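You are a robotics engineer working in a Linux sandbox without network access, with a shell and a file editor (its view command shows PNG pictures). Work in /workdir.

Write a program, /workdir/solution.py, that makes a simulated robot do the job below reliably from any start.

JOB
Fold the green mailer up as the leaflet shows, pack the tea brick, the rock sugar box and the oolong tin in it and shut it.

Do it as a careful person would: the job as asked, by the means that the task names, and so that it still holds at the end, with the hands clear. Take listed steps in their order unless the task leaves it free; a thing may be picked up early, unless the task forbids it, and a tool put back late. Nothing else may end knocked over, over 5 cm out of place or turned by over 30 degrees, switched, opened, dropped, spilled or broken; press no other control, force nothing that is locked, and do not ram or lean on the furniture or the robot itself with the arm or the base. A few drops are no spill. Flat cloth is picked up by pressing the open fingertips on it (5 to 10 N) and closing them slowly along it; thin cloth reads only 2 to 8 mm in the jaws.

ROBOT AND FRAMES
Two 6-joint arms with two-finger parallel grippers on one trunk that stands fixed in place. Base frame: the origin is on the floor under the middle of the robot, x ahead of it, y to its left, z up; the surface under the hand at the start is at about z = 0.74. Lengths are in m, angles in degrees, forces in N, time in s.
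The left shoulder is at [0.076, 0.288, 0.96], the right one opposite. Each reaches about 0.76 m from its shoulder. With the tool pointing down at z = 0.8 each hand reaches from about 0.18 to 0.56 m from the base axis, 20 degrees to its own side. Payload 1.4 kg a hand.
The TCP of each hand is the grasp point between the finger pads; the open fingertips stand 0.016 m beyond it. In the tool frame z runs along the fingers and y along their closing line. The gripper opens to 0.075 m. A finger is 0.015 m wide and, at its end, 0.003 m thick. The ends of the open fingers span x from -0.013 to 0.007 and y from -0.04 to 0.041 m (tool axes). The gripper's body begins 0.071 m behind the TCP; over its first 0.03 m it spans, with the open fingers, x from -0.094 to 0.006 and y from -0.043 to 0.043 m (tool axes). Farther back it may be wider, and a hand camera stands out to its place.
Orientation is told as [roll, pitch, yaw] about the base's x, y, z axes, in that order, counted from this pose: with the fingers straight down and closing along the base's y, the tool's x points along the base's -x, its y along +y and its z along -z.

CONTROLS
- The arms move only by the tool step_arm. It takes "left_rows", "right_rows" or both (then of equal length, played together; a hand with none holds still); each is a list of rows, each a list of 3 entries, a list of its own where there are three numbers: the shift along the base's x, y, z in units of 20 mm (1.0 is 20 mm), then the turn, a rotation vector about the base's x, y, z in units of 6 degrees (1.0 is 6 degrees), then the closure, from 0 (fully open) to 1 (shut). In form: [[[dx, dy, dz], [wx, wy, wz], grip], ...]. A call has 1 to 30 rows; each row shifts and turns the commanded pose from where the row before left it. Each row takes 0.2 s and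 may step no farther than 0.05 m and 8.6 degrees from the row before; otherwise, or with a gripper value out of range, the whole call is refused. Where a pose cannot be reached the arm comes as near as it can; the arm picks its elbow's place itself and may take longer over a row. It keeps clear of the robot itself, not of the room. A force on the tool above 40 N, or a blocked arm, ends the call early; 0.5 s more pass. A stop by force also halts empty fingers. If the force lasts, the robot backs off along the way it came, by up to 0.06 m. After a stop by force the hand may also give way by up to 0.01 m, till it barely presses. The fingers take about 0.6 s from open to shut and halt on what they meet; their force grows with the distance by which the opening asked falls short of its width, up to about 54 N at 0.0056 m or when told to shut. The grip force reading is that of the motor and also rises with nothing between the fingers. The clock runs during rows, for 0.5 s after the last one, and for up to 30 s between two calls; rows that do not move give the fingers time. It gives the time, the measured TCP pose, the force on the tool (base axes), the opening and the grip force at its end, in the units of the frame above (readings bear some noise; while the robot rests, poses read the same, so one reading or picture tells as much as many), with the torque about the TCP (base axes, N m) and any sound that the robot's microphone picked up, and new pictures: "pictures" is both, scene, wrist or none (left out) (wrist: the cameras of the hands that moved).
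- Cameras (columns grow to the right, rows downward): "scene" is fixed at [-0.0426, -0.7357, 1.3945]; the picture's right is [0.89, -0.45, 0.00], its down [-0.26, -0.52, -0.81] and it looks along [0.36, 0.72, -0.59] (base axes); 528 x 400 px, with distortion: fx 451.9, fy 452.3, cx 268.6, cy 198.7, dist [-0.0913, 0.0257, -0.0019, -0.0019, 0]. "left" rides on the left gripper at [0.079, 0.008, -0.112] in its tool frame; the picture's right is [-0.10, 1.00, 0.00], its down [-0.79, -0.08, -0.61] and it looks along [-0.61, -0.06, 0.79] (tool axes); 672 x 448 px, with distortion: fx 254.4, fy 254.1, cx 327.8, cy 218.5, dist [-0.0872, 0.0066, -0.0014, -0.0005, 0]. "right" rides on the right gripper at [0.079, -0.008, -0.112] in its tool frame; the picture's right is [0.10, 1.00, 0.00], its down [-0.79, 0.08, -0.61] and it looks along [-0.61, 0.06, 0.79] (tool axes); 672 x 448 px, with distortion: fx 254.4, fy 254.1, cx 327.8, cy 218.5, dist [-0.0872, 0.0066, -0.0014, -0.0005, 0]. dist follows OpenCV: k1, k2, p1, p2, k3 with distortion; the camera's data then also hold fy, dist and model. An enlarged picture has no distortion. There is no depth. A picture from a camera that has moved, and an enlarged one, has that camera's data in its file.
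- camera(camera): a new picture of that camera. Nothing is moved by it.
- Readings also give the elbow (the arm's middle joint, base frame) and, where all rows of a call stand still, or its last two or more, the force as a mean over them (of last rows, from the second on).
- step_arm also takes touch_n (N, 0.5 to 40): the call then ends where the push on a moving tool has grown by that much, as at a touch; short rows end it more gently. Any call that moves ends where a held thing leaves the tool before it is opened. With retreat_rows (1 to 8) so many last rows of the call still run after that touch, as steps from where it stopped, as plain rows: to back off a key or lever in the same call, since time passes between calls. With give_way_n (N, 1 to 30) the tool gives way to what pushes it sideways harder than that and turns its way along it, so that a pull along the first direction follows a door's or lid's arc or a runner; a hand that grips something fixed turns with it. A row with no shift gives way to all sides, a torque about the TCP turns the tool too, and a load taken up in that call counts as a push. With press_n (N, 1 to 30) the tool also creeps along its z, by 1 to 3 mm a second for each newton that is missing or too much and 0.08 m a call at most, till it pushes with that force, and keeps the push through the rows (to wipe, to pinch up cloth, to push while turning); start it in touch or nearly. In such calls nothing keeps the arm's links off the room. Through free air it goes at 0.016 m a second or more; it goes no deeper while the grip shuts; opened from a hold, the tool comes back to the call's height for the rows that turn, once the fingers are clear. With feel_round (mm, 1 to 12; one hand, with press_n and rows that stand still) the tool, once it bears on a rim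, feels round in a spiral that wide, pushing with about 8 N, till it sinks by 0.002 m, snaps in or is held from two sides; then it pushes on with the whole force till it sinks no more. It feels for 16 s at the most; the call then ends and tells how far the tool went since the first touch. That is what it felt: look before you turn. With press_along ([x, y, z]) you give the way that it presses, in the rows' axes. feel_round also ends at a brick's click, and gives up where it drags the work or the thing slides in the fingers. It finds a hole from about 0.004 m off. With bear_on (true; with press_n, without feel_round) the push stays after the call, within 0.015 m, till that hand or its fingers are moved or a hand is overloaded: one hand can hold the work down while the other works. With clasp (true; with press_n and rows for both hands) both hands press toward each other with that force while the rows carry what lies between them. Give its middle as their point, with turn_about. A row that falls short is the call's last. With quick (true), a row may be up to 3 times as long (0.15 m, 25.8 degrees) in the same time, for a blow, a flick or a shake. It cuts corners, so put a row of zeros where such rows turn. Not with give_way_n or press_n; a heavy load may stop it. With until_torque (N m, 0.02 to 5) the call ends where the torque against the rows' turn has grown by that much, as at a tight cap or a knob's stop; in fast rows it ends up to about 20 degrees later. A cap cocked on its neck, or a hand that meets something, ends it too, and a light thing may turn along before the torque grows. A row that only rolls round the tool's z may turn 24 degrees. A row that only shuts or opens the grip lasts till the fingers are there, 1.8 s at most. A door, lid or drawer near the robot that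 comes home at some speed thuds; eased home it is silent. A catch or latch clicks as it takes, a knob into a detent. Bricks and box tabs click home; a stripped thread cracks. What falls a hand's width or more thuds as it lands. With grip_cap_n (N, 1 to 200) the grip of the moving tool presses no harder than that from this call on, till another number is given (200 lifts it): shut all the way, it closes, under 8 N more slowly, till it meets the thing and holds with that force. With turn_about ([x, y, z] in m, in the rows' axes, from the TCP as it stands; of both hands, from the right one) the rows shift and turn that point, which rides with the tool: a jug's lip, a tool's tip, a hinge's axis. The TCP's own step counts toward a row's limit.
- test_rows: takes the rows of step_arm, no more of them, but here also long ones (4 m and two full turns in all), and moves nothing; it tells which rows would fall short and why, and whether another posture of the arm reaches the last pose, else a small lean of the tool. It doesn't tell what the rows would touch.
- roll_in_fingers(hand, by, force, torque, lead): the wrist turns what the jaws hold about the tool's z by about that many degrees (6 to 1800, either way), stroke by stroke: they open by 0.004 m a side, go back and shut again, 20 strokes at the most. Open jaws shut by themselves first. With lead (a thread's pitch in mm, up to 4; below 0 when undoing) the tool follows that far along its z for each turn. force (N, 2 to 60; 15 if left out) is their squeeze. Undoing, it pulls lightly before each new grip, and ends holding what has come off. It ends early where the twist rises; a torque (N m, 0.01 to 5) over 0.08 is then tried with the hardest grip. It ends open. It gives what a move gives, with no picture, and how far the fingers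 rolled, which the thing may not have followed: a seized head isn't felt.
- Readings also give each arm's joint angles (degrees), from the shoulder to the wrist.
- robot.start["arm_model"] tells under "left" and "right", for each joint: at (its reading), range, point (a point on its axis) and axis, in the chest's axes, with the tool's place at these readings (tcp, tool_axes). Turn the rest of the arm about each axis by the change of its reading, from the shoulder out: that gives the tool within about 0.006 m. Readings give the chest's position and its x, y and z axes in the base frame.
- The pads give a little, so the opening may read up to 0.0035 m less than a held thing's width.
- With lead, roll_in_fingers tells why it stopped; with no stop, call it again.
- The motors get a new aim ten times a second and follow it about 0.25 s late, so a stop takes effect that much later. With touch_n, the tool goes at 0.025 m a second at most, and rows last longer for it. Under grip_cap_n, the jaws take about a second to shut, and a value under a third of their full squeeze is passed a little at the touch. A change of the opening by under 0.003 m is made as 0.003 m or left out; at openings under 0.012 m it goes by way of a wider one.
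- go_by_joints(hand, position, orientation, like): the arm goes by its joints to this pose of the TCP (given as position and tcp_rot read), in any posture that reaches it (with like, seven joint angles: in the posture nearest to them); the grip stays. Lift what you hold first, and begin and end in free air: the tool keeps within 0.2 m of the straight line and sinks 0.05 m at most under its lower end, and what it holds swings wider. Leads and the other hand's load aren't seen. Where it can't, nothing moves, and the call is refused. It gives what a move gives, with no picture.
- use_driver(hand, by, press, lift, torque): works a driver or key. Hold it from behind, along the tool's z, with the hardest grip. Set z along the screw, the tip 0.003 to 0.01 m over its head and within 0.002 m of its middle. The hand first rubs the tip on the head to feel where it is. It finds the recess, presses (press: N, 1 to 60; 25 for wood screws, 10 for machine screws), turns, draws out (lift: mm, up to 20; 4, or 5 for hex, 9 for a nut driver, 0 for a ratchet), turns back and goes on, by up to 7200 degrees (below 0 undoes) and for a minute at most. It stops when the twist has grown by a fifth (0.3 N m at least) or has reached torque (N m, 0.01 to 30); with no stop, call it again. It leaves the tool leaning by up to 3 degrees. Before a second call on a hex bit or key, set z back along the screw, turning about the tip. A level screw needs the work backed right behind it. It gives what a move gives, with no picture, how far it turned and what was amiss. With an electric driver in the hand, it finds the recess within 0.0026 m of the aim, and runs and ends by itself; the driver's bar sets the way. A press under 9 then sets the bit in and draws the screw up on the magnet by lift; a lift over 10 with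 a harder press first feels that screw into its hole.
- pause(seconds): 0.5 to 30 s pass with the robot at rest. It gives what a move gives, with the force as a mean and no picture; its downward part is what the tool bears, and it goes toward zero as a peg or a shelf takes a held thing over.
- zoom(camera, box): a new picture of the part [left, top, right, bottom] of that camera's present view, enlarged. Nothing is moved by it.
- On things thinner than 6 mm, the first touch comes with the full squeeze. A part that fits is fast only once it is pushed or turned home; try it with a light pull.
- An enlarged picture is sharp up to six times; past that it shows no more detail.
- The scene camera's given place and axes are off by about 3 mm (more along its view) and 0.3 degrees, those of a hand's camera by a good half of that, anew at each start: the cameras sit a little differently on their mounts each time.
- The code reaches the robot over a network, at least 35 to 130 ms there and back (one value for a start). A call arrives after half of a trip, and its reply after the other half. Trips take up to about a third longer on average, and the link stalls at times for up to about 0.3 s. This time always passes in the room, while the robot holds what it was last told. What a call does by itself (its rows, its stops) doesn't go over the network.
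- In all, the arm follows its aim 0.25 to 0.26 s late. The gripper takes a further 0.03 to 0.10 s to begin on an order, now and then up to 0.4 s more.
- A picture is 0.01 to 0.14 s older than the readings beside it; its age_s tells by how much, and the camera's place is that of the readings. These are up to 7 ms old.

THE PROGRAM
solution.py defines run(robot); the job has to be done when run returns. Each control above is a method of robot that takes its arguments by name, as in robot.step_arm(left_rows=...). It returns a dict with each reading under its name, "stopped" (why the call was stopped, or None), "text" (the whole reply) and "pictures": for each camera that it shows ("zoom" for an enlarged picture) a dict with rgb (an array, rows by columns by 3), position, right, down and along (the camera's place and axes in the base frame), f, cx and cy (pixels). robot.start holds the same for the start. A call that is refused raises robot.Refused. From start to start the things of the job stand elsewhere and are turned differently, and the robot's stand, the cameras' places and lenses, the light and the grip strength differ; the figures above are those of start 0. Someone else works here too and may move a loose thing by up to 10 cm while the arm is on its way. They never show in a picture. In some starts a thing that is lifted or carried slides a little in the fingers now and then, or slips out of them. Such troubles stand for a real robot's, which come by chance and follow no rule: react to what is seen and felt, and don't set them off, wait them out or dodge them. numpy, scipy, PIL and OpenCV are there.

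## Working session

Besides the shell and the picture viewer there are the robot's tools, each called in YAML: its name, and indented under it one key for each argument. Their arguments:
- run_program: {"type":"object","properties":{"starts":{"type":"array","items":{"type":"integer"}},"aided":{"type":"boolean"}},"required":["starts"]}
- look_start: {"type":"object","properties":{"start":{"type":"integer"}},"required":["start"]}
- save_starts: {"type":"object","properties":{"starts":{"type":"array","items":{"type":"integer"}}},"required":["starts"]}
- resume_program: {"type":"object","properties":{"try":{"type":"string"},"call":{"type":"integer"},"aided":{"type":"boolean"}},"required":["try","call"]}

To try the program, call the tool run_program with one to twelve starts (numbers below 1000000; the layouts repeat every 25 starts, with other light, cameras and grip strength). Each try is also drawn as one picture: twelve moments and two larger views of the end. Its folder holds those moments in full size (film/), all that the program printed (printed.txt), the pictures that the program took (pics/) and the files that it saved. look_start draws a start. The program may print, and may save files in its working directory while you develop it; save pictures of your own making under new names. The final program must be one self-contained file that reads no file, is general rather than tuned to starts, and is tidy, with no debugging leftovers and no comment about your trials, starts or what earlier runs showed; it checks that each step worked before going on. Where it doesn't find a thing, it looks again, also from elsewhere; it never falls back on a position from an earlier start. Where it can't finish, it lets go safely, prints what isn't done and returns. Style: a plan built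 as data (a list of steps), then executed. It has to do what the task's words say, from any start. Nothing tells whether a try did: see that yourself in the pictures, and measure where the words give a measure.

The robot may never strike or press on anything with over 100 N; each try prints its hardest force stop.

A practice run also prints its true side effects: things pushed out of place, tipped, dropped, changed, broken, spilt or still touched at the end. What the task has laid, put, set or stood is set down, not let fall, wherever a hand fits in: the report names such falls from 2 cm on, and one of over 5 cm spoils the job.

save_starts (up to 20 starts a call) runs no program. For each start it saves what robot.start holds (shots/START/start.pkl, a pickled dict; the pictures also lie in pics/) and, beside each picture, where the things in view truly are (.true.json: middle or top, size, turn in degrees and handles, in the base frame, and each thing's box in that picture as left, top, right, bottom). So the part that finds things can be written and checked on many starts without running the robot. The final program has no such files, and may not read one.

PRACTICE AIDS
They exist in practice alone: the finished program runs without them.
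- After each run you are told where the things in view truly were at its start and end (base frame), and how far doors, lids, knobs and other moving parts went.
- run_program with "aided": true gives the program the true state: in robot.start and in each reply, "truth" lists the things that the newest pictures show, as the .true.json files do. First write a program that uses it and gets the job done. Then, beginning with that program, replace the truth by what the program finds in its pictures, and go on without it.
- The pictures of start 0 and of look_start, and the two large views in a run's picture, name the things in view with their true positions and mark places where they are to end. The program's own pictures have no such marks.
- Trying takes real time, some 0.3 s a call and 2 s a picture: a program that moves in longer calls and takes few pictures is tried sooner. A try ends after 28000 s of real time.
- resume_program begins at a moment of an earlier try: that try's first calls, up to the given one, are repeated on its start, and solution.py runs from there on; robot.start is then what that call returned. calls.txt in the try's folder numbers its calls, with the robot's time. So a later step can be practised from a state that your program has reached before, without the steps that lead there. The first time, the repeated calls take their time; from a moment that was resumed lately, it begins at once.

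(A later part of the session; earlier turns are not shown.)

```bash
cd /workdir; ls runs | tail -20; wc -l src/*.py
```

```text
071_start18
071_start19
071_start20
071_start5
071_start6
071_start9
072_start5
073_start5
074_start11
074_start12
074_start16
074_start17
074_start19
074_start2
074_start21
074_start22
074_start23
074_start24
074_start5
074_start9
   148 src/a_geom.py
   294 src/b_rig.py
   281 src/c_box.py
    91 src/d_look.py
    83 src/d_things.py
   119 src/e_job.py
   222 src/e_things.py
    73 src/f_lay.py
   181 src/g_walls.py
   293 src/h_sides.py
    23 src/i_pack.py
   219 src/j_close.py
    61 src/z_plan.py
  2088 total
```

```bash
cd /workdir; cat src/h_sides.py
```

```text
# ---------------------------------------------------------------- ears and side walls

FACING = pose([430, 0, TABLE], rz(-90))
CARD_GRIP = 25
EARS = [f"{side} {end} ear" for side in HANDS for end in ("back", "front")]
BENT_BACK = {"front": -36, "back": -6}     # where over-folding their walls leaves the ears
STANDING = {"front": (65, 100), "back": (55, 100), **dict.fromkeys(EARS, (-50, 105))}


def front_wall_grip(mailer, x, heel, lean):
    """Jaws over the top of the front wall at x, their heel toward this end of it and raised by lean."""
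    frame = mailer.frames()[INDEX["front"]]
    along, down = -heel * frame[:3, 0], frame[:3, 1]
    return pose(apply(frame, [x, -94, CARD / 2]), np.array([along, np.cross(down, along), down]).T @ ry(-lean))


def has_card(hand):
    return 0.4 < hand.opening < 7


def take_front_wall(job, hand, tip):
    rig, up = job.rig, -job.mailer.frames()[INDEX["front"]][:3, 1]
    rig.travel(hand, pose(48 * up) @ tip, closure(32))
    rig.settle(hand)
    rig.move({hand: tip}, pace=15)
    rig.set_grip(hand, SHUT, CARD_GRIP)
    if not has_card(hand):
        raise Trouble("the front wall isn't in the jaws")


def leave_front_wall(job, hand):
    job.rig.set_grip(hand, closure(26))
    job.rig.move({hand: pose([0, 0, 55]) @ hand.aim}, may_stop=True)


def face_robot(job, attempt):
    """Turn and shift the box by its front wall, taking a new hold where the wrist can't turn on."""
    rig = job.rig
    for _ in range(5):
        now = job.mailer.level()
        distance, angle = gap(now, FACING)
        if distance < 12 and angle < 4:
            return
        motions = [blend(now, FACING, share) @ inverse(now) for share in np.linspace(0, 1, 13)]
        choices = []
        for hand, heel, lean in product(rig.hands, (1, -1), (10, 30)):
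            tip = front_wall_grip(job.mailer, -26 * heel, heel, lean)
            rooms = np.minimum.accumulate([min(hand.room(m @ tip), hand.room(pose([0, 0, 55]) @ m @ tip)) for m in motions])
            if tip[1, 3] * hand.side > -45:
                choices.append(((rooms > 4).sum(), rooms[0], hand, tip))
        count, _, hand, tip = max(choices, key=lambda choice: choice[:2])
        if count < 2:
            raise Trouble("neither hand reaches the front wall")
        job.stand_back(rig.other(hand))
        take_front_wall(job, hand, tip)
        rig.move({hand: [pose([0, 0, 1]) @ motion @ tip for motion in motions[:count]]}, pace=15, rest=1, may_stop=True)
        leave_front_wall(job, hand)
        job.mailer.pose = motions[count - 1] @ job.mailer.pose
        job.believe(job.mailer)
        job.stand_back()
        job.look(STANDING, shift=12)
    raise Trouble("the box doesn't come to face the robot")


def hold_base(job, crease, inside, roll):
    """The helper holds the base down, this far from the crease."""
    holder = crease.way([-12, inside, 1], -roll, -24)
    job.stand_back(crease.hand)
    hold_down(job.rig, crease.helper, holder, 18)


def leave_base(job, crease):
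    helper = crease.helper
    job.rig.move({helper: [helper.aim, pose([-10, 0, 70]) @ helper.aim]})


def fold_ear(job, attempt, side, end):
    """Push the ear round, well past square, so that it springs back to lie along the side."""
    rig, name, peak = job.rig, f"{side} {end} ear", 150
    for _ in range(3):
        rest = job.mailer[name]
        if rest > 68:
            return
        first = rest if rest > 30 else min(rest, BENT_BACK[end])
        crease = Crease(job, f"{side} wall")
        hand = crease.hand

        def pushed(angle, share=1, beyond=0):
            """Behind a back ear, the gripper's heel is turned away from the wing above it."""
            frame = job.mailer.folded({name: angle}).frame(name)
            under_wing = np.interp(angle, [20, 80], [end == "back", 0])
            point = apply(frame, [-(138 + 3 * under_wing + beyond) * SIDE[side], 88 if end == "back" else -88, -5])
            force = share * 0.28 * crease_moment(angle, rest) / 42 * frame[:3, 2]
            pitch = np.interp(angle, [40, 150], [-10, -22]) if end == "back" else 0
            return crease.way(crease.local(point), 48 + 4 * under_wing, pitch, 90 + 30 * under_wing, push=force @ crease.axes)

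        hold_base(job, crease, 108, 15)
        rig.travel(hand, pushed(first - 10, beyond=43).tip, SHUT)
        rig.settle(hand)
        rig.move({hand: [pushed(first - 14, beyond=20)] + [pushed(angle) for angle in span(first - 16, peak, 9)]}, pace=14, rest=2)
        tell('peak')
        rig.move({hand: [pushed(angle, 0.4) for angle in span(peak, 70, 12)]}, pace=20)
        rig.move({hand: hand.aim @ pose([0, 0, -60])})
        leave_base(job, crease)
        job.mailer[name] = 0.6 * peak - 10
        job.believe(job.mailer)
        job.peer(hand)
        job.look(STANDING)
        peak = min(peak + (84 - job.mailer[name]) / 0.6, 185)
    raise Trouble(f"the {name} doesn't stay in")


def corner_grip(mailer, side, panel, point, lean):
    """Jaws over the upper edge of an ear or a wing, leaning away from its crease so that their heel clears the lid."""
    frame = mailer.frame(f"{side} {panel}")
    out, up = -SIDE[side] * frame[:3, 0], frame[:3, 1]
    axes = np.array([out, np.cross(-up, out), -up]).T @ ry(-lean)
    return pose(apply(frame, [-SIDE[side] * point[0], point[1], CARD / 2]), axes)


def square_back(job, hand):
    """Draw the back wall upright by this hand's back ear, and go on holding the box down by it."""
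    rig, start = job.rig, job.mailer["back"]

    def gripped(angle):
        return corner_grip(job.mailer.folded({"back": angle}), hand.name, "back ear", (138, 90), 42)

    rig.travel(hand, gripped(start) @ pose([0, 0, -45]), closure(36))
    rig.settle(hand)
    rig.move({hand: gripped(start)}, pace=15)
    rig.set_grip(hand, SHUT, 1.5 * CARD_GRIP)
    if not 0.4 < hand.opening < 12:
        raise Trouble("the back ear isn't in the jaws")
    rig.move({hand: [Way(gripped(angle), (0, 0, -12)) for angle in span(start, 91, 4)]}, pace=10, rest=2)
    rig.move({hand: Way(gripped(90), (0, 0, -4.5))}, rest=1)
    job.believe(job.mailer.folded({"back": 90}))


CHAIN_ALONG = -30
TABS = 2
SQUEEZES = (22, 22, 30, 16)     # how hard the jaws hold the doubled wall while they lean, try by try
DOUBLED = (90, 80, 100)
CHAIN_STATES = ((0, 0, 0), (15, 45, 30), (45, 20, 20), (45, 40, 55), DOUBLED)


def chain(side):
    return [f"{side} {name}" for name in ("wall", "top", "inner")]


def chain_doubts(side):
    """What Job.look needs to know of a side that may have sprung open."""
    return {**STANDING, **dict.fromkeys(chain(side), (0, 105))}, [dict(zip(chain(side), angles)) for angles in CHAIN_STATES]


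def is_doubled(mailer, side):
    return sum(mailer[name] for name in chain(side)) > 225


def on_chain(total, rest):
    """Where a fingertip touches the inner wall when the side's three creases are folded by this much in all."""
    def along(angle):
        return np.array([0, -cos(angle), sin(angle)])

    outer, slope = np.clip(rest[0] + 0.75 * (total - sum(rest)), 0, 90), max(total, 52)
    edge = [CHAIN_ALONG, 0, CARD / 2] + 58.6 * along(outer) + 6.4 * along((outer + total) / 2) + 61.3 * along(total)
    return edge - 22 * along(slope) - 2.5 * inward(slope)


def chain_force(total):
    """Past level, friction lets the fingertip push straight down; the jaws do the rest between them."""
    outer = min(0.75 * total, 90)
    force = 0.6 * max(crease_moment(outer, 0) / 100, crease_moment((total - outer) / 2, 0) / 38)
    return force * inward(min(total, 180))


def seat_tabs(rig, crease, hold):
    """Squeeze the doubled wall low down, then lean the jaws inward: that draws the tabs down into their slots.

    Gives whether the jaws met the doubled wall at all.
    """
    hand = crease.hand

    def astride(opening, height, roll=0, press=0):
        return crease.way([CHAIN_ALONG, opening / 2 - 1 + 1.3 * roll, height], roll, -15, push=(0, 0, -press),
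                          grip=closure(opening) if opening > 9 else SHUT)

    rig.move({hand: astride(38, 6, press=5)}, pace=6, rest=2)
    rig.move({hand: astride(38, 10, press=-1)}, pace=6, rest=2)
    tell('raised %s' % crease.local(hand.tip[:3, 3]))
    rig.move({hand: astride(9, 10, press=-1)}, pace=3, rest=3, grip_cap_n=50)
    tell('shut %.1f %s' % (hand.opening, crease.local(hand.tip[:3, 3])))
    squeezed = hand.opening
    if 6 < squeezed < 12:
        rig.move({hand: hand.way}, rest=1, grip_cap_n=hold)
        for lean in (8, 15, 22):
            stop = rig.move({hand: [astride(9, 4, -roll, 13) for roll in span(lean - 7, lean, 3)]}, rest=1, may_stop=True)
            tell('rolled %.1f %s %.1f' % (hand.opening, crease.local(hand.tip[:3, 3]), gap(hand.tip, astride(9, 0).tip)[1]))
            if stop or rig.clicks >= TABS:
                break
    rig.move({hand: hand.way._replace(grip=closure(30), push=0.5 * hand.way.push)}, may_stop=True)
    rig.move({hand: [astride(30, 3, -8, 6), astride(30, 6)]}, pace=4, rest=1)
    tell('open')
    return squeezed > 6


def roll_side(job, side):
    """Raise the outer wall and roll the inner wall over the ears."""
    rig, crease, doubled = job.rig, Crease(job, f"{side} wall"), is_doubled(job.mailer, side)
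    hand, helper = crease.hand, crease.helper
    rest = np.array([job.mailer[name] for name in chain(side)])
    flat = rest.sum() < 25
    rest *= not (flat or doubled)
    upright = min(rest.sum() + (94 - rest[0]) / 0.75, 200)
    poised = max(upright, 170)

    def rolled(total, opening=0):
        return crease.way(on_chain(total, rest), np.interp(total, [60, 125, 190], [48, 22, 0]), -15, push=chain_force(total),
                          grip=closure(opening), finger=opening / 2)

    def width(total):
        return on_chain(total, rest)[1] + np.interp(total, [125, 205, 225], [30, 24, 3])

    def straddled(start, end):
        return [rolled(total, width(total)) for total in span(start, end, 5)]

    if doubled:
        job.stand_back(helper)
        rig.travel(hand, rolled(poised, width(poised)).tip, closure(width(poised)))
    else:
        first = 12 if flat else rest.sum() - 15
        under = rolled(first).tip
        rig.travel(hand, crease.way([CHAIN_ALONG, -150, max(30, under[2, 3] - TABLE - 20 * flat)], 48, -15).tip, SHUT)
        hold = front_wall_grip(job.mailer, 26 * SIDE[side], -SIDE[side], 40)
        take_front_wall(job, helper, hold)
        job.mailer["front"] = 89
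        held = front_wall_grip(job.mailer, 26 * SIDE[side], -SIDE[side], 40)
        if flat:
            rig.move({helper: Way(pose([0, 0, 42]) @ hold, (0, 0, 0.5))}, pace=15)
        rig.move({hand: [pose(crease.axes @ [0, -25, 2]) @ under, under]}, pace=12, rest=1)
        tell('under')
        rig.move({helper: [hold, Way(held, (0, 0, -12))]}, pace=10, rest=1)
        rig.move({hand: [rolled(total) for total in span(first, upright, 7)]
                  + [rolled(upright, opening) for opening in span(0, width(upright), 9)] + straddled(upright, poised)}, pace=16)
        tell('170')
        rig.move({helper: held})
        leave_front_wall(job, helper)
    square_back(job, helper)
    tell('squared %s' % (helper.tip - helper.aim)[:3, 3])
    rig.move({hand: straddled(poised, 205)}, pace=16, rest=2)
    tell('205 %s' % (hand.tip - hand.aim)[:3, 3])
    rig.move({hand: straddled(205, 230)}, pace=8, rest=1)
    tell('230 %s' % (hand.tip - hand.aim)[:3, 3])
    for hold in SQUEEZES:
        if not seat_tabs(rig, crease, hold) or rig.clicks:
            break
    rest *= 0
    rig.move({hand: [way._replace(push=(0, 0, 0)) for way in straddled(230, 140)]}, pace=16)
    tell('up %s' % (helper.tip - helper.aim)[:3, 3])
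    rig.move({helper: Way(helper.aim, grip=closure(30))}, rest=1)
    rig.move({helper: helper.aim @ pose([0, 0, -45])}, pace=15)
    tell('free')
    job.believe(job.mailer.folded(dict(zip(chain(side), DOUBLED))))
    job.peer(hand)
    unsure, states = (STANDING, ({},)) if rig.clicks else chain_doubts(side)
    job.look(unsure, 12, states)


def press_ridge(job, side):
    """Press on the inner corner of the side wall's ridge, so that its tabs sit deep."""
    rig, crease = job.rig, Crease(job, f"{side} wall")
    hand, ridge = crease.hand, crease.way([-10, 6, 62], -6, -10, 90).tip
    rig.travel(hand, pose([0, 0, 15]) @ ridge, closure(40))
    rig.settle(hand)
    rig.move({hand: landing(ridge, 20)}, pace=6, rest=2)
    tell('ridge %s' % (hand.tip - hand.aim)[:3, 3])
    let_up(rig, hand)
    job.stand_back(hand)


def lock_side(job, attempt, side):
    """Roll the side wall over its ears and press it home, till its tabs have clicked."""
    if not attempt:
        job.rig.clicks = 0
    if not job.rig.clicks:
        roll_side(job, side)
    if not job.rig.clicks and not is_doubled(job.mailer, side):
        raise Trouble("the inner wall sprang back")
    press_ridge(job, side)
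    if not job.rig.clicks:
        raise Trouble("the tabs didn't click home")
    job.mailer.lock(chain(side) + [f"{side} front ear", f"{side} back ear", "front", "back"])
```

```bash
cd /workdir; ls runs/074_start2; cat runs/074_start2/printed.txt; cut -c1-260 runs/074_start2/log.txt | tail -70
```

```text
calls.txt
film
film.png
log.txt
look108.pkl
look157.pkl
look171.pkl
look186.pkl
look202.pkl
look218.pkl
look230.pkl
look242.pkl
look255.pkl
look268.pkl
look281.pkl
look297.pkl
look346.pkl
look390.pkl
look398.pkl
look434.pkl
look442.pkl
look477.pkl
look80.pkl
look88.pkl
look98.pkl
pics
printed.txt
solution.py
st1.pkl
st10.pkl
st11.pkl
st12.pkl
st13.pkl
st14.pkl
st15.pkl
st2.pkl
st3.pkl
st4.pkl
st5.pkl
st6.pkl
st7.pkl
st8.pkl
st9.pkl
roll the left side wall over till it clicks: the inner wall sprang back
roll the left side wall over till it clicks: the inner wall sprang back
roll the left side wall over till it clicks: the inner wall sprang back
FAILED at 15 roll the left side wall over till it clicks
END fr=92 ba=88 LFE=83 LBE=72 LW=6 LT=27 RFE=90 RBE=90 RW=90 RT=91 RI=88 RG=-1
#268 [11] fold the left front ear in (5s) @430,3,-90 | T@439,-8,-91 LFE=83
#273 peak T@439,-8,-91 ba=62 RBE=150
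#281 look s581 m0.10 d [-8.5 10.8] 0.9 
#281 [12] fold the right back ear in (5s) @430,3,-90 | T@439,-8,-91 RBE=79
#289 peak T@439,-8,-91 fr=73 RFE=153
#297 look s583 m0.10 d [-8.5 10.9] 1.0 
#297 [13] fold the right front ear in (5s) @431,3,-90 | T@439,-8,-91 RFE=80
#306 under T@433,-6,-92 t20 fr=53
#309 170 T@436,-7,-92 fr=89 RFE=90 RBE=98 RW=90 RT=48 RI=27
#319 squared [-2.2  0.3  0.5] T@436,-7,-92 fr=86 ba=91 RBE=90 RW=89 RI=30
#320 205 [ 0.9 -0.1 -4.3] T@436,-7,-92 fr=85 RFE=89 RW=85 RT=87
#321 230 [ 0.3 -2.1 -1.9] T@436,-8,-91 fr=86 ba=89 RFE=90 RW=90 RT=98 RI=37
#323 raised [-32.4  14.6   8. ] T@437,-9,-91 t1 ba=63 LBE=71 RI=53
#324 shut 8.5 [-32.2   4.6   8.2] T@438,-2,-92 t1 LBE=73 RT=69 RI=111
#326 rolled 9.5 [-34.7   4.9   3.2] 4.3 T@438,-3,-91 fr=87 ba=89 RT=70 RI=110
#327 rolled 13.2 [-33.6   3.2   2.2] 8.6 T@439,-2,-91 fr=86 RT=75 RI=105
#328 rolled 17.3 [-32.    3.1   3.5] 12.8 T@439,-1,-91 fr=87 ba=88
#330 open T@440,-1,-91 fr=86 ba=91 RT=76 RI=103
#332 raised [-28.8  17.   11.6] T@440,-1,-91 ba=90
#333 shut 8.5 [-29.6   7.8  11.2] T@440,1,-91
  #335 heard: click, click
#335 rolled 9.5 [-32.3   7.3   8.7] 3.9 T@439,0,-91 fr=87 ba=89 RT=80 RI=101
  #336 stopped: stopped in row 2 (right hand): the force on the tool passed its limit at 40 N (the readings are from 
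#338 open T@444,-2,-89 fr=88 ba=91 LBE=71 RI=100
#339 up [-1.3  4.6  0. ] T@444,-2,-89
#341 free T@444,-2,-89 RG=-1
#346 look s638 m0.15 d [-9.9 10.8] 1.9 LFE:77/82 RFE:82/90 RBE:83/90
#351 ridge [-2.7  2.  -3.2] T@444,-2,-89 RT=95 RI=86
#354 [14] roll the right side wall over till it clicks (6s) @434,9,-87 | T@444,-2,-89 RT=93
#361 under T@443,-2,-89 t2 fr=90
#364 170 T@441,-3,-89 ba=88 LBE=73 LW=6 LT=20 LI=-1
#375 squared [0.3 2.1 0.8] T@440,3,-88 t1
#376 205 [-11.3   6.7 -10.3] T@440,3,-88 t1
#377 230 [-10.8   6.4 -11.1] T@440,3,-88 t1
#379 raised [-31.6  18.3  15.5] T@440,3,-88 LFE=92
#380 shut 2.0 [-30.7   3.7  11.3] T@439,-1,-87
#382 open T@439,-1,-87 LFE=86
#383 up [-0.3 -0.1  0.2] T@440,-1,-88 LFE=83
#385 free T@440,-1,-88
#390 look s599 m0.20 d [-10.1  11.8] 1.6 LT:13/20 LI:9/-1
roll the left side wall over till it clicks: the inner wall sprang back
#398 look s564 m0.18 d [-11.6  12.4] 1.6 LT:7/20 LI:16/-1
#406 under T@437,-1,-88
#409 170 T@437,-1,-88 LT=26
#419 squared [0.2 1.  0.3] T@436,5,-88 t1 LW=6 RI=87
#420 205 [-11.9   6.3 -11.3] T@436,5,-88 t1
#421 230 [-11.2   5.7 -12.1] T@436,5,-87 t1
#423 raised [-33.1  18.4  13.4] T@436,4,-87 LFE=89
#424 shut 2.0 [-31.6   3.    8.9] T@435,2,-87 LFE=91
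#426 open T@435,2,-87 LFE=84
#427 up [-0.2 -1.1  0.1] T@436,2,-87 LFE=83
#429 free T@436,2,-87 RT=92
#434 look s613 m0.17 d [-9.8 11.6] 1.2 LT:19/26 LI:8/-1
roll the left side wall over till it clicks: the inner wall sprang back
#442 look s575 m0.17 d [-10.9  12.3] 1.2 LFE:79/83 LT:20/26 LI:9/-1
#448 under T@434,2,-87
#451 170 T@434,2,-87 LT=28
#462 squared [-0.2  1.5 -0.2] T@433,8,-87 t1
#463 205 [-13.    6.8 -12.7] T@433,8,-87 t1
#464 230 [-10.1   5.2 -12.7] T@433,8,-87 t1
#466 raised [-32.5  19.1  14.4] T@433,7,-87 LFE=90
#467 shut 2.0 [-32.4   4.    8.7] T@432,4,-86
#469 open T@432,4,-86 LFE=83 LW=5
#470 up [-0.5 -0.8 -0.8] T@432,4,-86
#472 free T@432,4,-86
#477 look s601 m0.19 d [-8.8 11.6] 0.8 LT:19/27 LI:9/-1
roll the left side wall over till it clicks: the inner wall sprang back
#480 [15] roll the left side wall over till it clicks (93s) @423,16,-85 | T@432,4,-86 fr=92
FAILED at 15 roll the left side wall over till it clicks
END fr=92 ba=88 LFE=83 LBE=72 LW=6 LT=27 RFE=90 RBE=90 RW=90 RT=91 RI=88 RG=-1
```

```bash
cd /workdir; cat src/b_rig.py src/e_job.py
```

```text
# ---------------------------------------------------------------- the grippers' shape, from between the fingertips

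def slab(*sections):
    """Corners of a convex part, from its cross-sections (z, least x, most x, least y, most y)."""
    return np.array([(x, y, z) for z, x0, x1, y0, y1 in sections for x in (x0, x1) for y in (y0, y1)], float)


def filled(corners):
    points = [a + share * (b - a) for a in corners for b in corners for share in np.linspace(0, 0.5, 5)]
    _, first = np.unique(np.round(np.array(points) / 16), axis=0, return_index=True)
    return np.vstack([corners, np.array(points)[first]])


FINGER = [slab((0, -6, 6, 0, 2.5), (-26, -27, 6, 0, 7), (-53, -49, 7, 0, 15)),
          slab((-53, -49, 7, 0, 15), (-73, -95, 8, 0, 22), (-86, -95, 8, 0, 24))]
PALM = [slab((-86, -99, 9, -43, 43), (-109, -99, 9, -43, 43)), slab((-109, -72, -12, -30, 30), (-215, -72, -12, -30, 30)),
        slab((-120, -12, 105, -22, 22), (-155, -12, 105, -22, 22))]
WRIST = slab((-29, 0, 86, -29, 29), (29, 0, 86, -29, 29))     # the fifth joint's motor, in that joint's frame
FINGER_POINTS, PALM_POINTS, WRIST_POINTS = (np.vstack([filled(part) for part in parts]) for parts in (FINGER, PALM, [WRIST]))
FACES = [np.unique(ConvexHull(part).equations.round(6), axis=0) for part in FINGER + PALM + [WRIST]]
CAMERA_PLACE, CAMERA_TILT = np.array([80, 0, -128]), 17
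CUBE = slab((-1, -1, 1, -1, 1), (1, -1, 1, -1, 1))


def jaws(finger, opening):
    return [(finger + [0, opening / 2, 0]) * [1, s, 1] for s in (1, -1)]


OPEN_GRIPPER = np.vstack(jaws(FINGER_POINTS, FULL_OPEN) + [PALM_POINTS])
BODY = ((168, 855), (112, 1075))     # front and top of the beam that bears the arms, and of the shoulders on it
BODY_PLAY = 6                        # the robot's own guard decides about poses this near to them


def tool(roll=0, pitch=0, yaw=0):
    """The tool's axes, turned by yaw about the upright, then leant by pitch about y and by roll about x."""
    return rx(roll) @ ry(pitch) @ rz(yaw) @ DOWN


def looking_at(target, axes, distance):
    """The fingertip pose from which the hand's camera has the target in the free part of its picture."""
    sight = np.array([-sin(CAMERA_TILT), 0, cos(CAMERA_TILT)])
    return pose(target - axes @ (CAMERA_PLACE + distance * sight), axes)


# ---------------------------------------------------------------- the arms

OPEN, SHUT = 0.0, 1.0
ROW_LIMIT = (48, 8.3)
# A fingertip pose, the force to exert, the closure, and where along the closing line the force acts.
Way = namedtuple("Way", "tip push grip touch", defaults=((0, 0, 0), None, 0))


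def closure(opening):
    return float(np.clip(1 - opening / FULL_OPEN, OPEN, SHUT))


def landing(tip, force):
    """Ways that touch down gently at this pose before they press with the force."""
    return [tip] + 2 * [Way(tip, (0, 0, -2))] + [Way(tip, (0, 0, -force))]


class Hand:
    """One arm. Its poses are the true ones of the point between the fingertips."""

    def __init__(self, name, reply):
        self.name, self.side = name, SIDE[name]
        self.offset, self.mount = np.zeros(6), np.eye(4)
        self.read(reply)
        self.eye = inverse(self.reading) @ camera_pose(reply["pictures"][name])
        self.restart(self.reading, closure(self.opening))

    def read(self, reply):
        roll, pitch, yaw = reply[self.name + "_tcp_rot"]
        self.reading = pose(1000 * np.array(reply[self.name + "_position"]), rz(yaw) @ ry(pitch) @ rx(roll) @ DOWN)
        self.q = joints_for(self.name, self.reading)[0]
        self.opening = 1000 * reply[self.name + "_gripper_width"]

    def restart(self, command, grip):
        """Go on from where the arm stands."""
        self.command, self.way = command, Way(self.tip, np.zeros(3), grip)
        self.goal, self.lean, self.trim = self.q + self.offset, np.zeros(6), np.zeros(3)

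    @property
    def aim(self):
        return self.way.tip

    @property
    def tip(self):
        return self.tip_at(self.q + self.offset)

    def tip_at(self, q):
        return links(self.name, q)[-1] @ TIP

    def joints(self, tip):
        return joints_for(self.name, tip @ inverse(TIP))[0]

    def room(self, tip):
        """How far the arm is from its limits, and its gripper and wrist from the robot's body, at this pose."""
        q, room = joints_for(self.name, tip @ inverse(TIP))
        if room < 0:
            return room - BODY_PLAY
        frames = links(self.name, q - self.offset)
        x, _, z = np.vstack([apply(frames[-1] @ TIP, OPEN_GRIPPER)] + [F[:3, 3] - 48 for F in frames[3:5]]).T
        return min(room, *(np.maximum(x - front, z - top).min() / 2 for front, top in BODY))

    def reaches(self, tips):
        """Whether none of these poses is out of reach, or farther out than the present one."""
        return min(map(self.room, tips)) >= min(-BODY_PLAY, self.room(self.aim) - 1)

    def points(self, tip, opening=None):
        """Points all over the gripper."""
        opening = self.opening if opening is None else opening
        return np.vstack([apply(tip, np.vstack(jaws(FINGER_POINTS, opening) + [PALM_POINTS])), apply(self.wrist(tip), WRIST_POINTS)])

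    def wrist(self, tip):
        return links(self.name, self.joints(tip))[4]

    def margin(self, tip, opening, points):
        """How far the nearest of these points is outside the gripper and the wrist, at least."""
        palm, wrist = apply(inverse(tip), points), apply(inverse(self.wrist(tip)), points)
        jaw = np.c_[palm[:, 0], abs(palm[:, 1]) - opening / 2, palm[:, 2]]
        return min((local @ faces[:, :3].T + faces[:, 3]).max(1).min(initial=99)
                   for local, faces in zip([jaw, jaw, palm, palm, palm, wrist], FACES))

    def parts(self):
        """Corners of the convex parts of the gripper, and of the arm behind it."""
        frames = links(self.name, self.q + self.offset)
        gripper = [jaw for part in FINGER for jaw in jaws(part, self.opening)] + PALM
        arm = [np.vstack([apply(F, CUBE * 42) for F in frames[k:k + 2]]) for k in (1, 2, 3)]
        return [apply(self.tip, part) for part in gripper] + arm + [apply(frames[4], WRIST)]

    def command_for(self, way):
        """The pose to ask for. It lies beyond the way by what friction and the push take from the soft joints."""
        q = self.joints(pose(self.trim) @ way.tip)
        self.lean = np.clip(self.lean + (q - self.goal) / 0.1, -1, 1)
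        self.goal, self.way = q, way
        bent = deflection(self.name, q, apply(way.tip, [0, way.touch, 0]), way.push)
        return links(self.name, q - self.offset + self.lean * JOINT_STICK + bent)[-1]

    def complete(self, ways):
        """The ways with every push and grip filled in, after the present one."""
        out = [self.way]
        for way in ways if isinstance(ways, list) else [ways]:
            way = way if isinstance(way, Way) else Way(way)
            out.append(way._replace(push=np.array(way.push, float), grip=out[-1].grip if way.grip is None else way.grip))
        return out


class Rig:
    """Both arms and the cameras."""

    def __init__(self, robot):
        self.robot = robot
        self.left, self.right = self.hands = [Hand(name, robot.start) for name in HANDS]
        self.obstacles = np.zeros((0, 3))
        self.clicks = 0

    def other(self, hand):
        return self.right if hand is self.left else self.left

    def note(self, reply):
        for hand in self.hands:
            hand.read(reply)
        self.clicks += str(reply.get("heard")).count("click")

    def move(self, paths, pace=30, rest=0, may_stop=False, **options):
        """Take the hands through their ways in step, pace mm a row. Gives the reason if the robot stopped."""
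        paths = {hand: hand.complete(ways) for hand, ways in paths.items()}
        count = max(map(len, paths.values()))
        paths = {hand: ways + ways[-1:] * (count - len(ways)) for hand, ways in paths.items()}
        steps = []
        for k in range(1, count):
            legs = {hand: ways[k - 1:k + 1] for hand, ways in paths.items()}
            rows = max(max(np.divide(gap(a.tip, b.tip), (pace, 5.5))) + np.linalg.norm(b.push - a.push) / 5
                       for a, b in legs.values())
            for share in np.linspace(0, 1, max(1, int(np.ceil(rows - 0.15))) + 1)[1:]:
                steps.append({hand: Way(blend(a.tip, b.tip, share), a.push + share * (b.push - a.push), b.grip,
                                        b.touch or a.touch) for hand, (a, b) in legs.items()})
        steps += steps[-1:] * rest
        if not all(hand.reaches(step[hand].tip for step in steps) for hand in paths):
            raise Trouble("a pose is out of reach")
        rows, last = [], {hand: hand.command for hand in paths}
        for step in steps:
            commands = {hand: hand.command_for(way) for hand, way in step.items()}
            parts = int(max(max(np.divide(gap(last[hand], commands[hand]), ROW_LIMIT)) for hand in paths)) + 1
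            rows += [{hand: (blend(last[hand], commands[hand], (k + 1) / parts), step[hand].grip) for hand in paths}
                     for k in range(parts)]
            last = commands
        for first in range(0, len(rows), 30):
            stop = self.send(rows[first:first + 30], options)
            if stop and not may_stop:
                raise Trouble(f"the arm stopped: {stop}")
            if stop:
                for hand in self.hands:
                    if hand.way.push.any():
                        self.move({hand: hand.way}, may_stop=True)
                return stop
        return None

    def send(self, rows, options):
        """Play rows of commanded poses and closures. Gives the reason if they didn't run to their end."""
        steps = {}
        for hand in rows[0]:
            poses = [hand.command] + [row[hand][0] for row in rows]
            steps[hand.name + "_rows"] = [[((b - a)[:3, 3] / 20).tolist(), (turn_of(b[:3, :3] @ a[:3, :3].T) / 6).tolist(),
                                           float(row[hand][1])] for a, b, row in zip(poses, poses[1:], rows)]
        try:
            reply = self.robot.step_arm(pictures="none", **steps, **options)
        except self.robot.Refused as refusal:
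            for hand in rows[0]:
                hand.restart(hand.command, closure(hand.opening))
            return str(refusal)
        self.note(reply)
        stop = reply["stopped"] or next((str(value) for key, value in reply.items() if "reach" in key), None)
        for hand, (command, grip) in rows[-1].items():
            hand.command = command
            if stop:
                hand.restart(hand.reading, grip)
        for hand in self.hands if reply["stopped"] else ():     # a stop takes the push off both hands
            hand.command = hand.reading
        return stop

    def refresh(self, hand):
        """The hand, with readings that are up to date."""
        self.note(self.robot.pause(seconds=0.5))
        return hand

    def settle(self, *hands, within=0.9):
        """In free air: take up what the soft joints leave, till the fingertips are at their aim."""
        for _ in range(3):
            off = [hand for hand in hands if gap(hand.tip, hand.aim)[0] > within]
            if not off:
                return
            for hand in off:
                hand.trim = np.clip(hand.trim + 0.8 * (hand.aim - hand.tip)[:3, 3], -6, 6)
            self.move({hand: hand.aim for hand in off}, rest=1)

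    def set_grip(self, hand, grip, cap=200):
        rows = int(np.ceil(abs(grip - hand.way.grip) * (3 if cap == 200 else 5)))
        return self.move({hand: hand.way._replace(grip=grip)}, rest=rows, may_stop=True, grip_cap_n=cap)

    def travel(self, hand, goal, grip=None, load=np.zeros((0, 3))):
        """Go through free air: up, across and down, no higher than it takes to keep clear of everything."""
        if not hand.reaches([goal]):
            raise Trouble("a pose is out of reach")
        other = self.other(hand)
        things = cKDTree(np.vstack([self.obstacles, other.points(other.tip)]))
        opening = max(hand.opening, 0 if grip is None else FULL_OPEN * (1 - grip))

        def clearance(tip):
            points = np.vstack([hand.points(tip, opening), apply(tip, load)])
            apart = np.linalg.norm(apply(tip, [-43, 0, -140]) - apply(other.aim, [-43, 0, -140])) - 125
            return min(things.query(points, distance_upper_bound=60)[0].min(), points[:, 2].min() - TABLE, apart)

        def raised(tip, level):
            choices = [pose([*tip[:2, 3], level], ry(pitch) @ tip[:3, :3]) for pitch in (0, -15, -30, -45)]
            return tip if tip[2, 3] >= level else next((high for high in choices if hand.room(high) > 5), choices[0])

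        needed = np.array([clearance(hand.aim) - 4, 28, clearance(goal) - 4]).clip(max=28)
        routes = []
        for level in TABLE + np.array([0, 50, 90, 140, 200, 260, 310]):
            a, b = raised(hand.aim, level), raised(goal, level)
            qa, qb = hand.joints(a), hand.joints(b)
            across = [hand.tip_at(qa + s * (qb - qa)) for s in span(0, 1, 4 / (abs(qb - qa).max() + 4))]
            legs = [[blend(p, q, s) for s in span(0, 1, 25 / (gap(p, q)[0] + 25))] for p, q in ((hand.aim, a), (b, goal))]
            if not hand.reaches(across + legs[0] + legs[1]):
                continue
            shares = np.linspace(0, 1, len(across))
            wanted = np.minimum(28, np.minimum(needed[0] + 120 * shares, needed[2] + 120 * shares[::-1]))
            spare = min(min(clearance(tip) - need for tip, need in zip(across, wanted)),
                        *(clearance(tip) - need for leg, need in zip(legs, needed[::2]) for tip in leg))
            routes.append((min(spare, 0), -level, [a, a] + across[1:] + [b, goal]))
            if spare >= 0:
                break
        if not routes or max(routes)[0] < -14:
            raise Trouble(f"the {hand.name} hand has no free way")
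        route = max(routes)[2]
        self.move({hand: [route[0]] + [Way(tip, grip=grip) for tip in route[1:]]}, pace=36, rest=1,
                  **({} if grip is None else {"grip_cap_n": 200}))

    def view(self, hand=None, doubt=(1.5, 0.3)):
        """A picture from this hand's camera, or from the scene camera, with the arms in it masked."""
        camera = hand.name if hand else "scene"
        picture = self.robot.camera(camera=camera)["pictures"][camera]
        where = camera_pose(picture)
        if hand:
            hand.q = joints_for(hand.name, where @ inverse(hand.eye))[0]
            where = hand.tip @ inverse(TIP) @ hand.eye @ hand.mount
        view = View(picture, where, doubt if hand else (4, 0.3))
        for arm in self.hands:
            view.hide(arm.parts()[:5] if arm is hand else arm.parts())
        return view


# ---------------------------------------------------------------- what is known of the work

class Job:
    def __init__(self, robot):
        self.rig = Rig(robot)
        self.mailer = Mailer(pose([440, 0, TABLE]))
        self.rounds = []
        self.places, self.last_places = {}, {}

    def believe(self, mailer):
        self.mailer = mailer
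        self.rig.obstacles = self.things()

    def things(self, without=None):
        """Points all over the mailer and the items."""
        return np.vstack([self.mailer.cloud()] + [apply(self.places[item.name], body(item) * [share, share, 1])
                                                  for item in ITEMS if item.name in self.places and item is not without
                                                  for share in (1, 0.7, 0.35)])

    def put(self, item, place):
        """Note where the item lies; None if that isn't known."""
        self.places.pop(item.name, None)
        if place is not None:
            self.places[item.name] = self.last_places[item.name] = place
        self.believe(self.mailer)

    def notice(self, view, items=ITEMS):
        """Note the places of those items that the view shows, and give them."""
        spots = {item: spot_item(item, view, self.mailer) for item in items}
        for item, spot in spots.items():
            if spot:
                self.put(item, spot.place)
        return [item for item in items if spots[item]]

    def look(self, unsure=None, shift=4, states=({},)):
        """Bring the model up to date.

        unsure gives the range of each crease that has been worked on, states the ways in which it may have been left.
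        """
        views = [self.rig.view(hand) for hand in self.rig.hands] + [self.rig.view()]
        fit = max((track_mailer(self.mailer.folded(state), views, unsure or {}, shift) for state in states), key=merit)
        if fit.support < 40 or fit.misfit > 0.5:
            raise Trouble("the mailer isn't seen as expected")
        self.believe(fit.mailer)
        return fit

    def let_go(self):
        """Stop pushing, open jaws that hold something, and draw the hands back."""
        rig = self.rig
        rig.refresh(rig.left)
        for hand in rig.hands:
            hand.restart(hand.command, hand.way.grip)
        rig.move({hand: hand.way._replace(grip=closure(hand.opening + 16) if hand.opening > 0.4 else hand.way.grip)
                  for hand in rig.hands}, rest=3, may_stop=True)
        for hand in rig.hands:
            ways = [pose([0, 0, up]) @ hand.aim @ pose([0, 0, -back]) for back, up in ((55, 15), (0, 55), (25, 0))]
            if hand.aim[2, 3] < TABLE + 200:
                rig.move({hand: next((way for way in ways if hand.room(way) > 1), hand.aim)}, pace=15, may_stop=True)

    def stand_back(self, *hands, grip=None):
        """Take these hands up to their own sides, from where they overlook the work."""
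        for hand in hands or self.rig.hands:
            post = looking_at(np.array([400, 70 * hand.side, TABLE]), tool(-40 * hand.side), 420)
            if grip is not None or max(gap(hand.aim, post)) > 1:
                self.rig.travel(hand, post, grip)

    def peer(self, hand):
        """Have this hand look closely at its own side of the box, and the other one from afar."""
        self.stand_back(self.rig.other(hand))
        target = apply(self.mailer.level(), [-HALF_LENGTH * hand.side, -10, 30])
        self.rig.travel(hand, looking_at(target, tool(-28 * hand.side, -4), 270))


def find_blank(job, attempt):
    rig = job.rig
    for hand in rig.hands[::-1]:
        target = np.array([430 + 50 * attempt, 60 * hand.side, TABLE])
        rig.travel(hand, looking_at(target, tool(-20 * hand.side, -12), 440), OPEN)
    doubt = (3, 0.5) if job.rounds else (20, 5)
    views = [rig.view()] + [rig.view(hand, doubt) for hand in rig.hands]
    fit = search_mailer(Mailer(pose([440, 0, TABLE])), views, 240, 180)
    if fit.support < 200 or fit.misfit > 0.5:
        raise Trouble("the flat mailer isn't to be seen")
    job.believe(fit.mailer)


def gauge_arms(job, attempt, postures):
    """Look at the flat blank in many postures: its known outline shows how far the joints' readings are off."""
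    rig, sightings = job.rig, []
    if attempt:
        find_blank(job, 0)
    middle = apply(job.mailer.pose, [0, 60, 0])
    for hand in rig.hands:
        job.stand_back(rig.other(hand))
        for roll, pitch, yaw, distance, ahead in postures:
            axes = tool(-roll * hand.side, pitch, yaw * hand.side)
            choices = [looking_at(middle + [ahead - back, aside * hand.side, 0], axes, distance)
                       for back in (0, 50, 100, 150) for aside in (0, 60, 120)]
            for tip in choices:
                if hand.room(tip) > 6 and hand.points(tip)[:, 0].max() < 620:
                    rig.travel(hand, tip)
                    sightings.append(sight_blank(rig, hand, job.mailer, (4, 1) if job.rounds else (20, 5)))
                    break
    sightings = [s for s in sightings if s]
    if min(sum(s.hand == name for s in sightings) for name in HANDS) < 0.6 * len(postures):
        raise Trouble("the blank was lost from sight")
    rounds = job.rounds + [(job.mailer.pose, sightings)]
    arms, blanks, misfit = solve_arms(rounds)
    if misfit > 4:
        raise Trouble("the blank moved while it was looked at")
    job.rounds = rounds
    for hand in rig.hands:
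        goal = hand.goal - hand.offset
        hand.offset, hand.mount = arms[hand.name]
        hand.goal = goal + hand.offset
        hand.way = hand.way._replace(tip=pose(-hand.trim) @ hand.tip_at(hand.goal))
    job.believe(Mailer(blanks[-1]))
```

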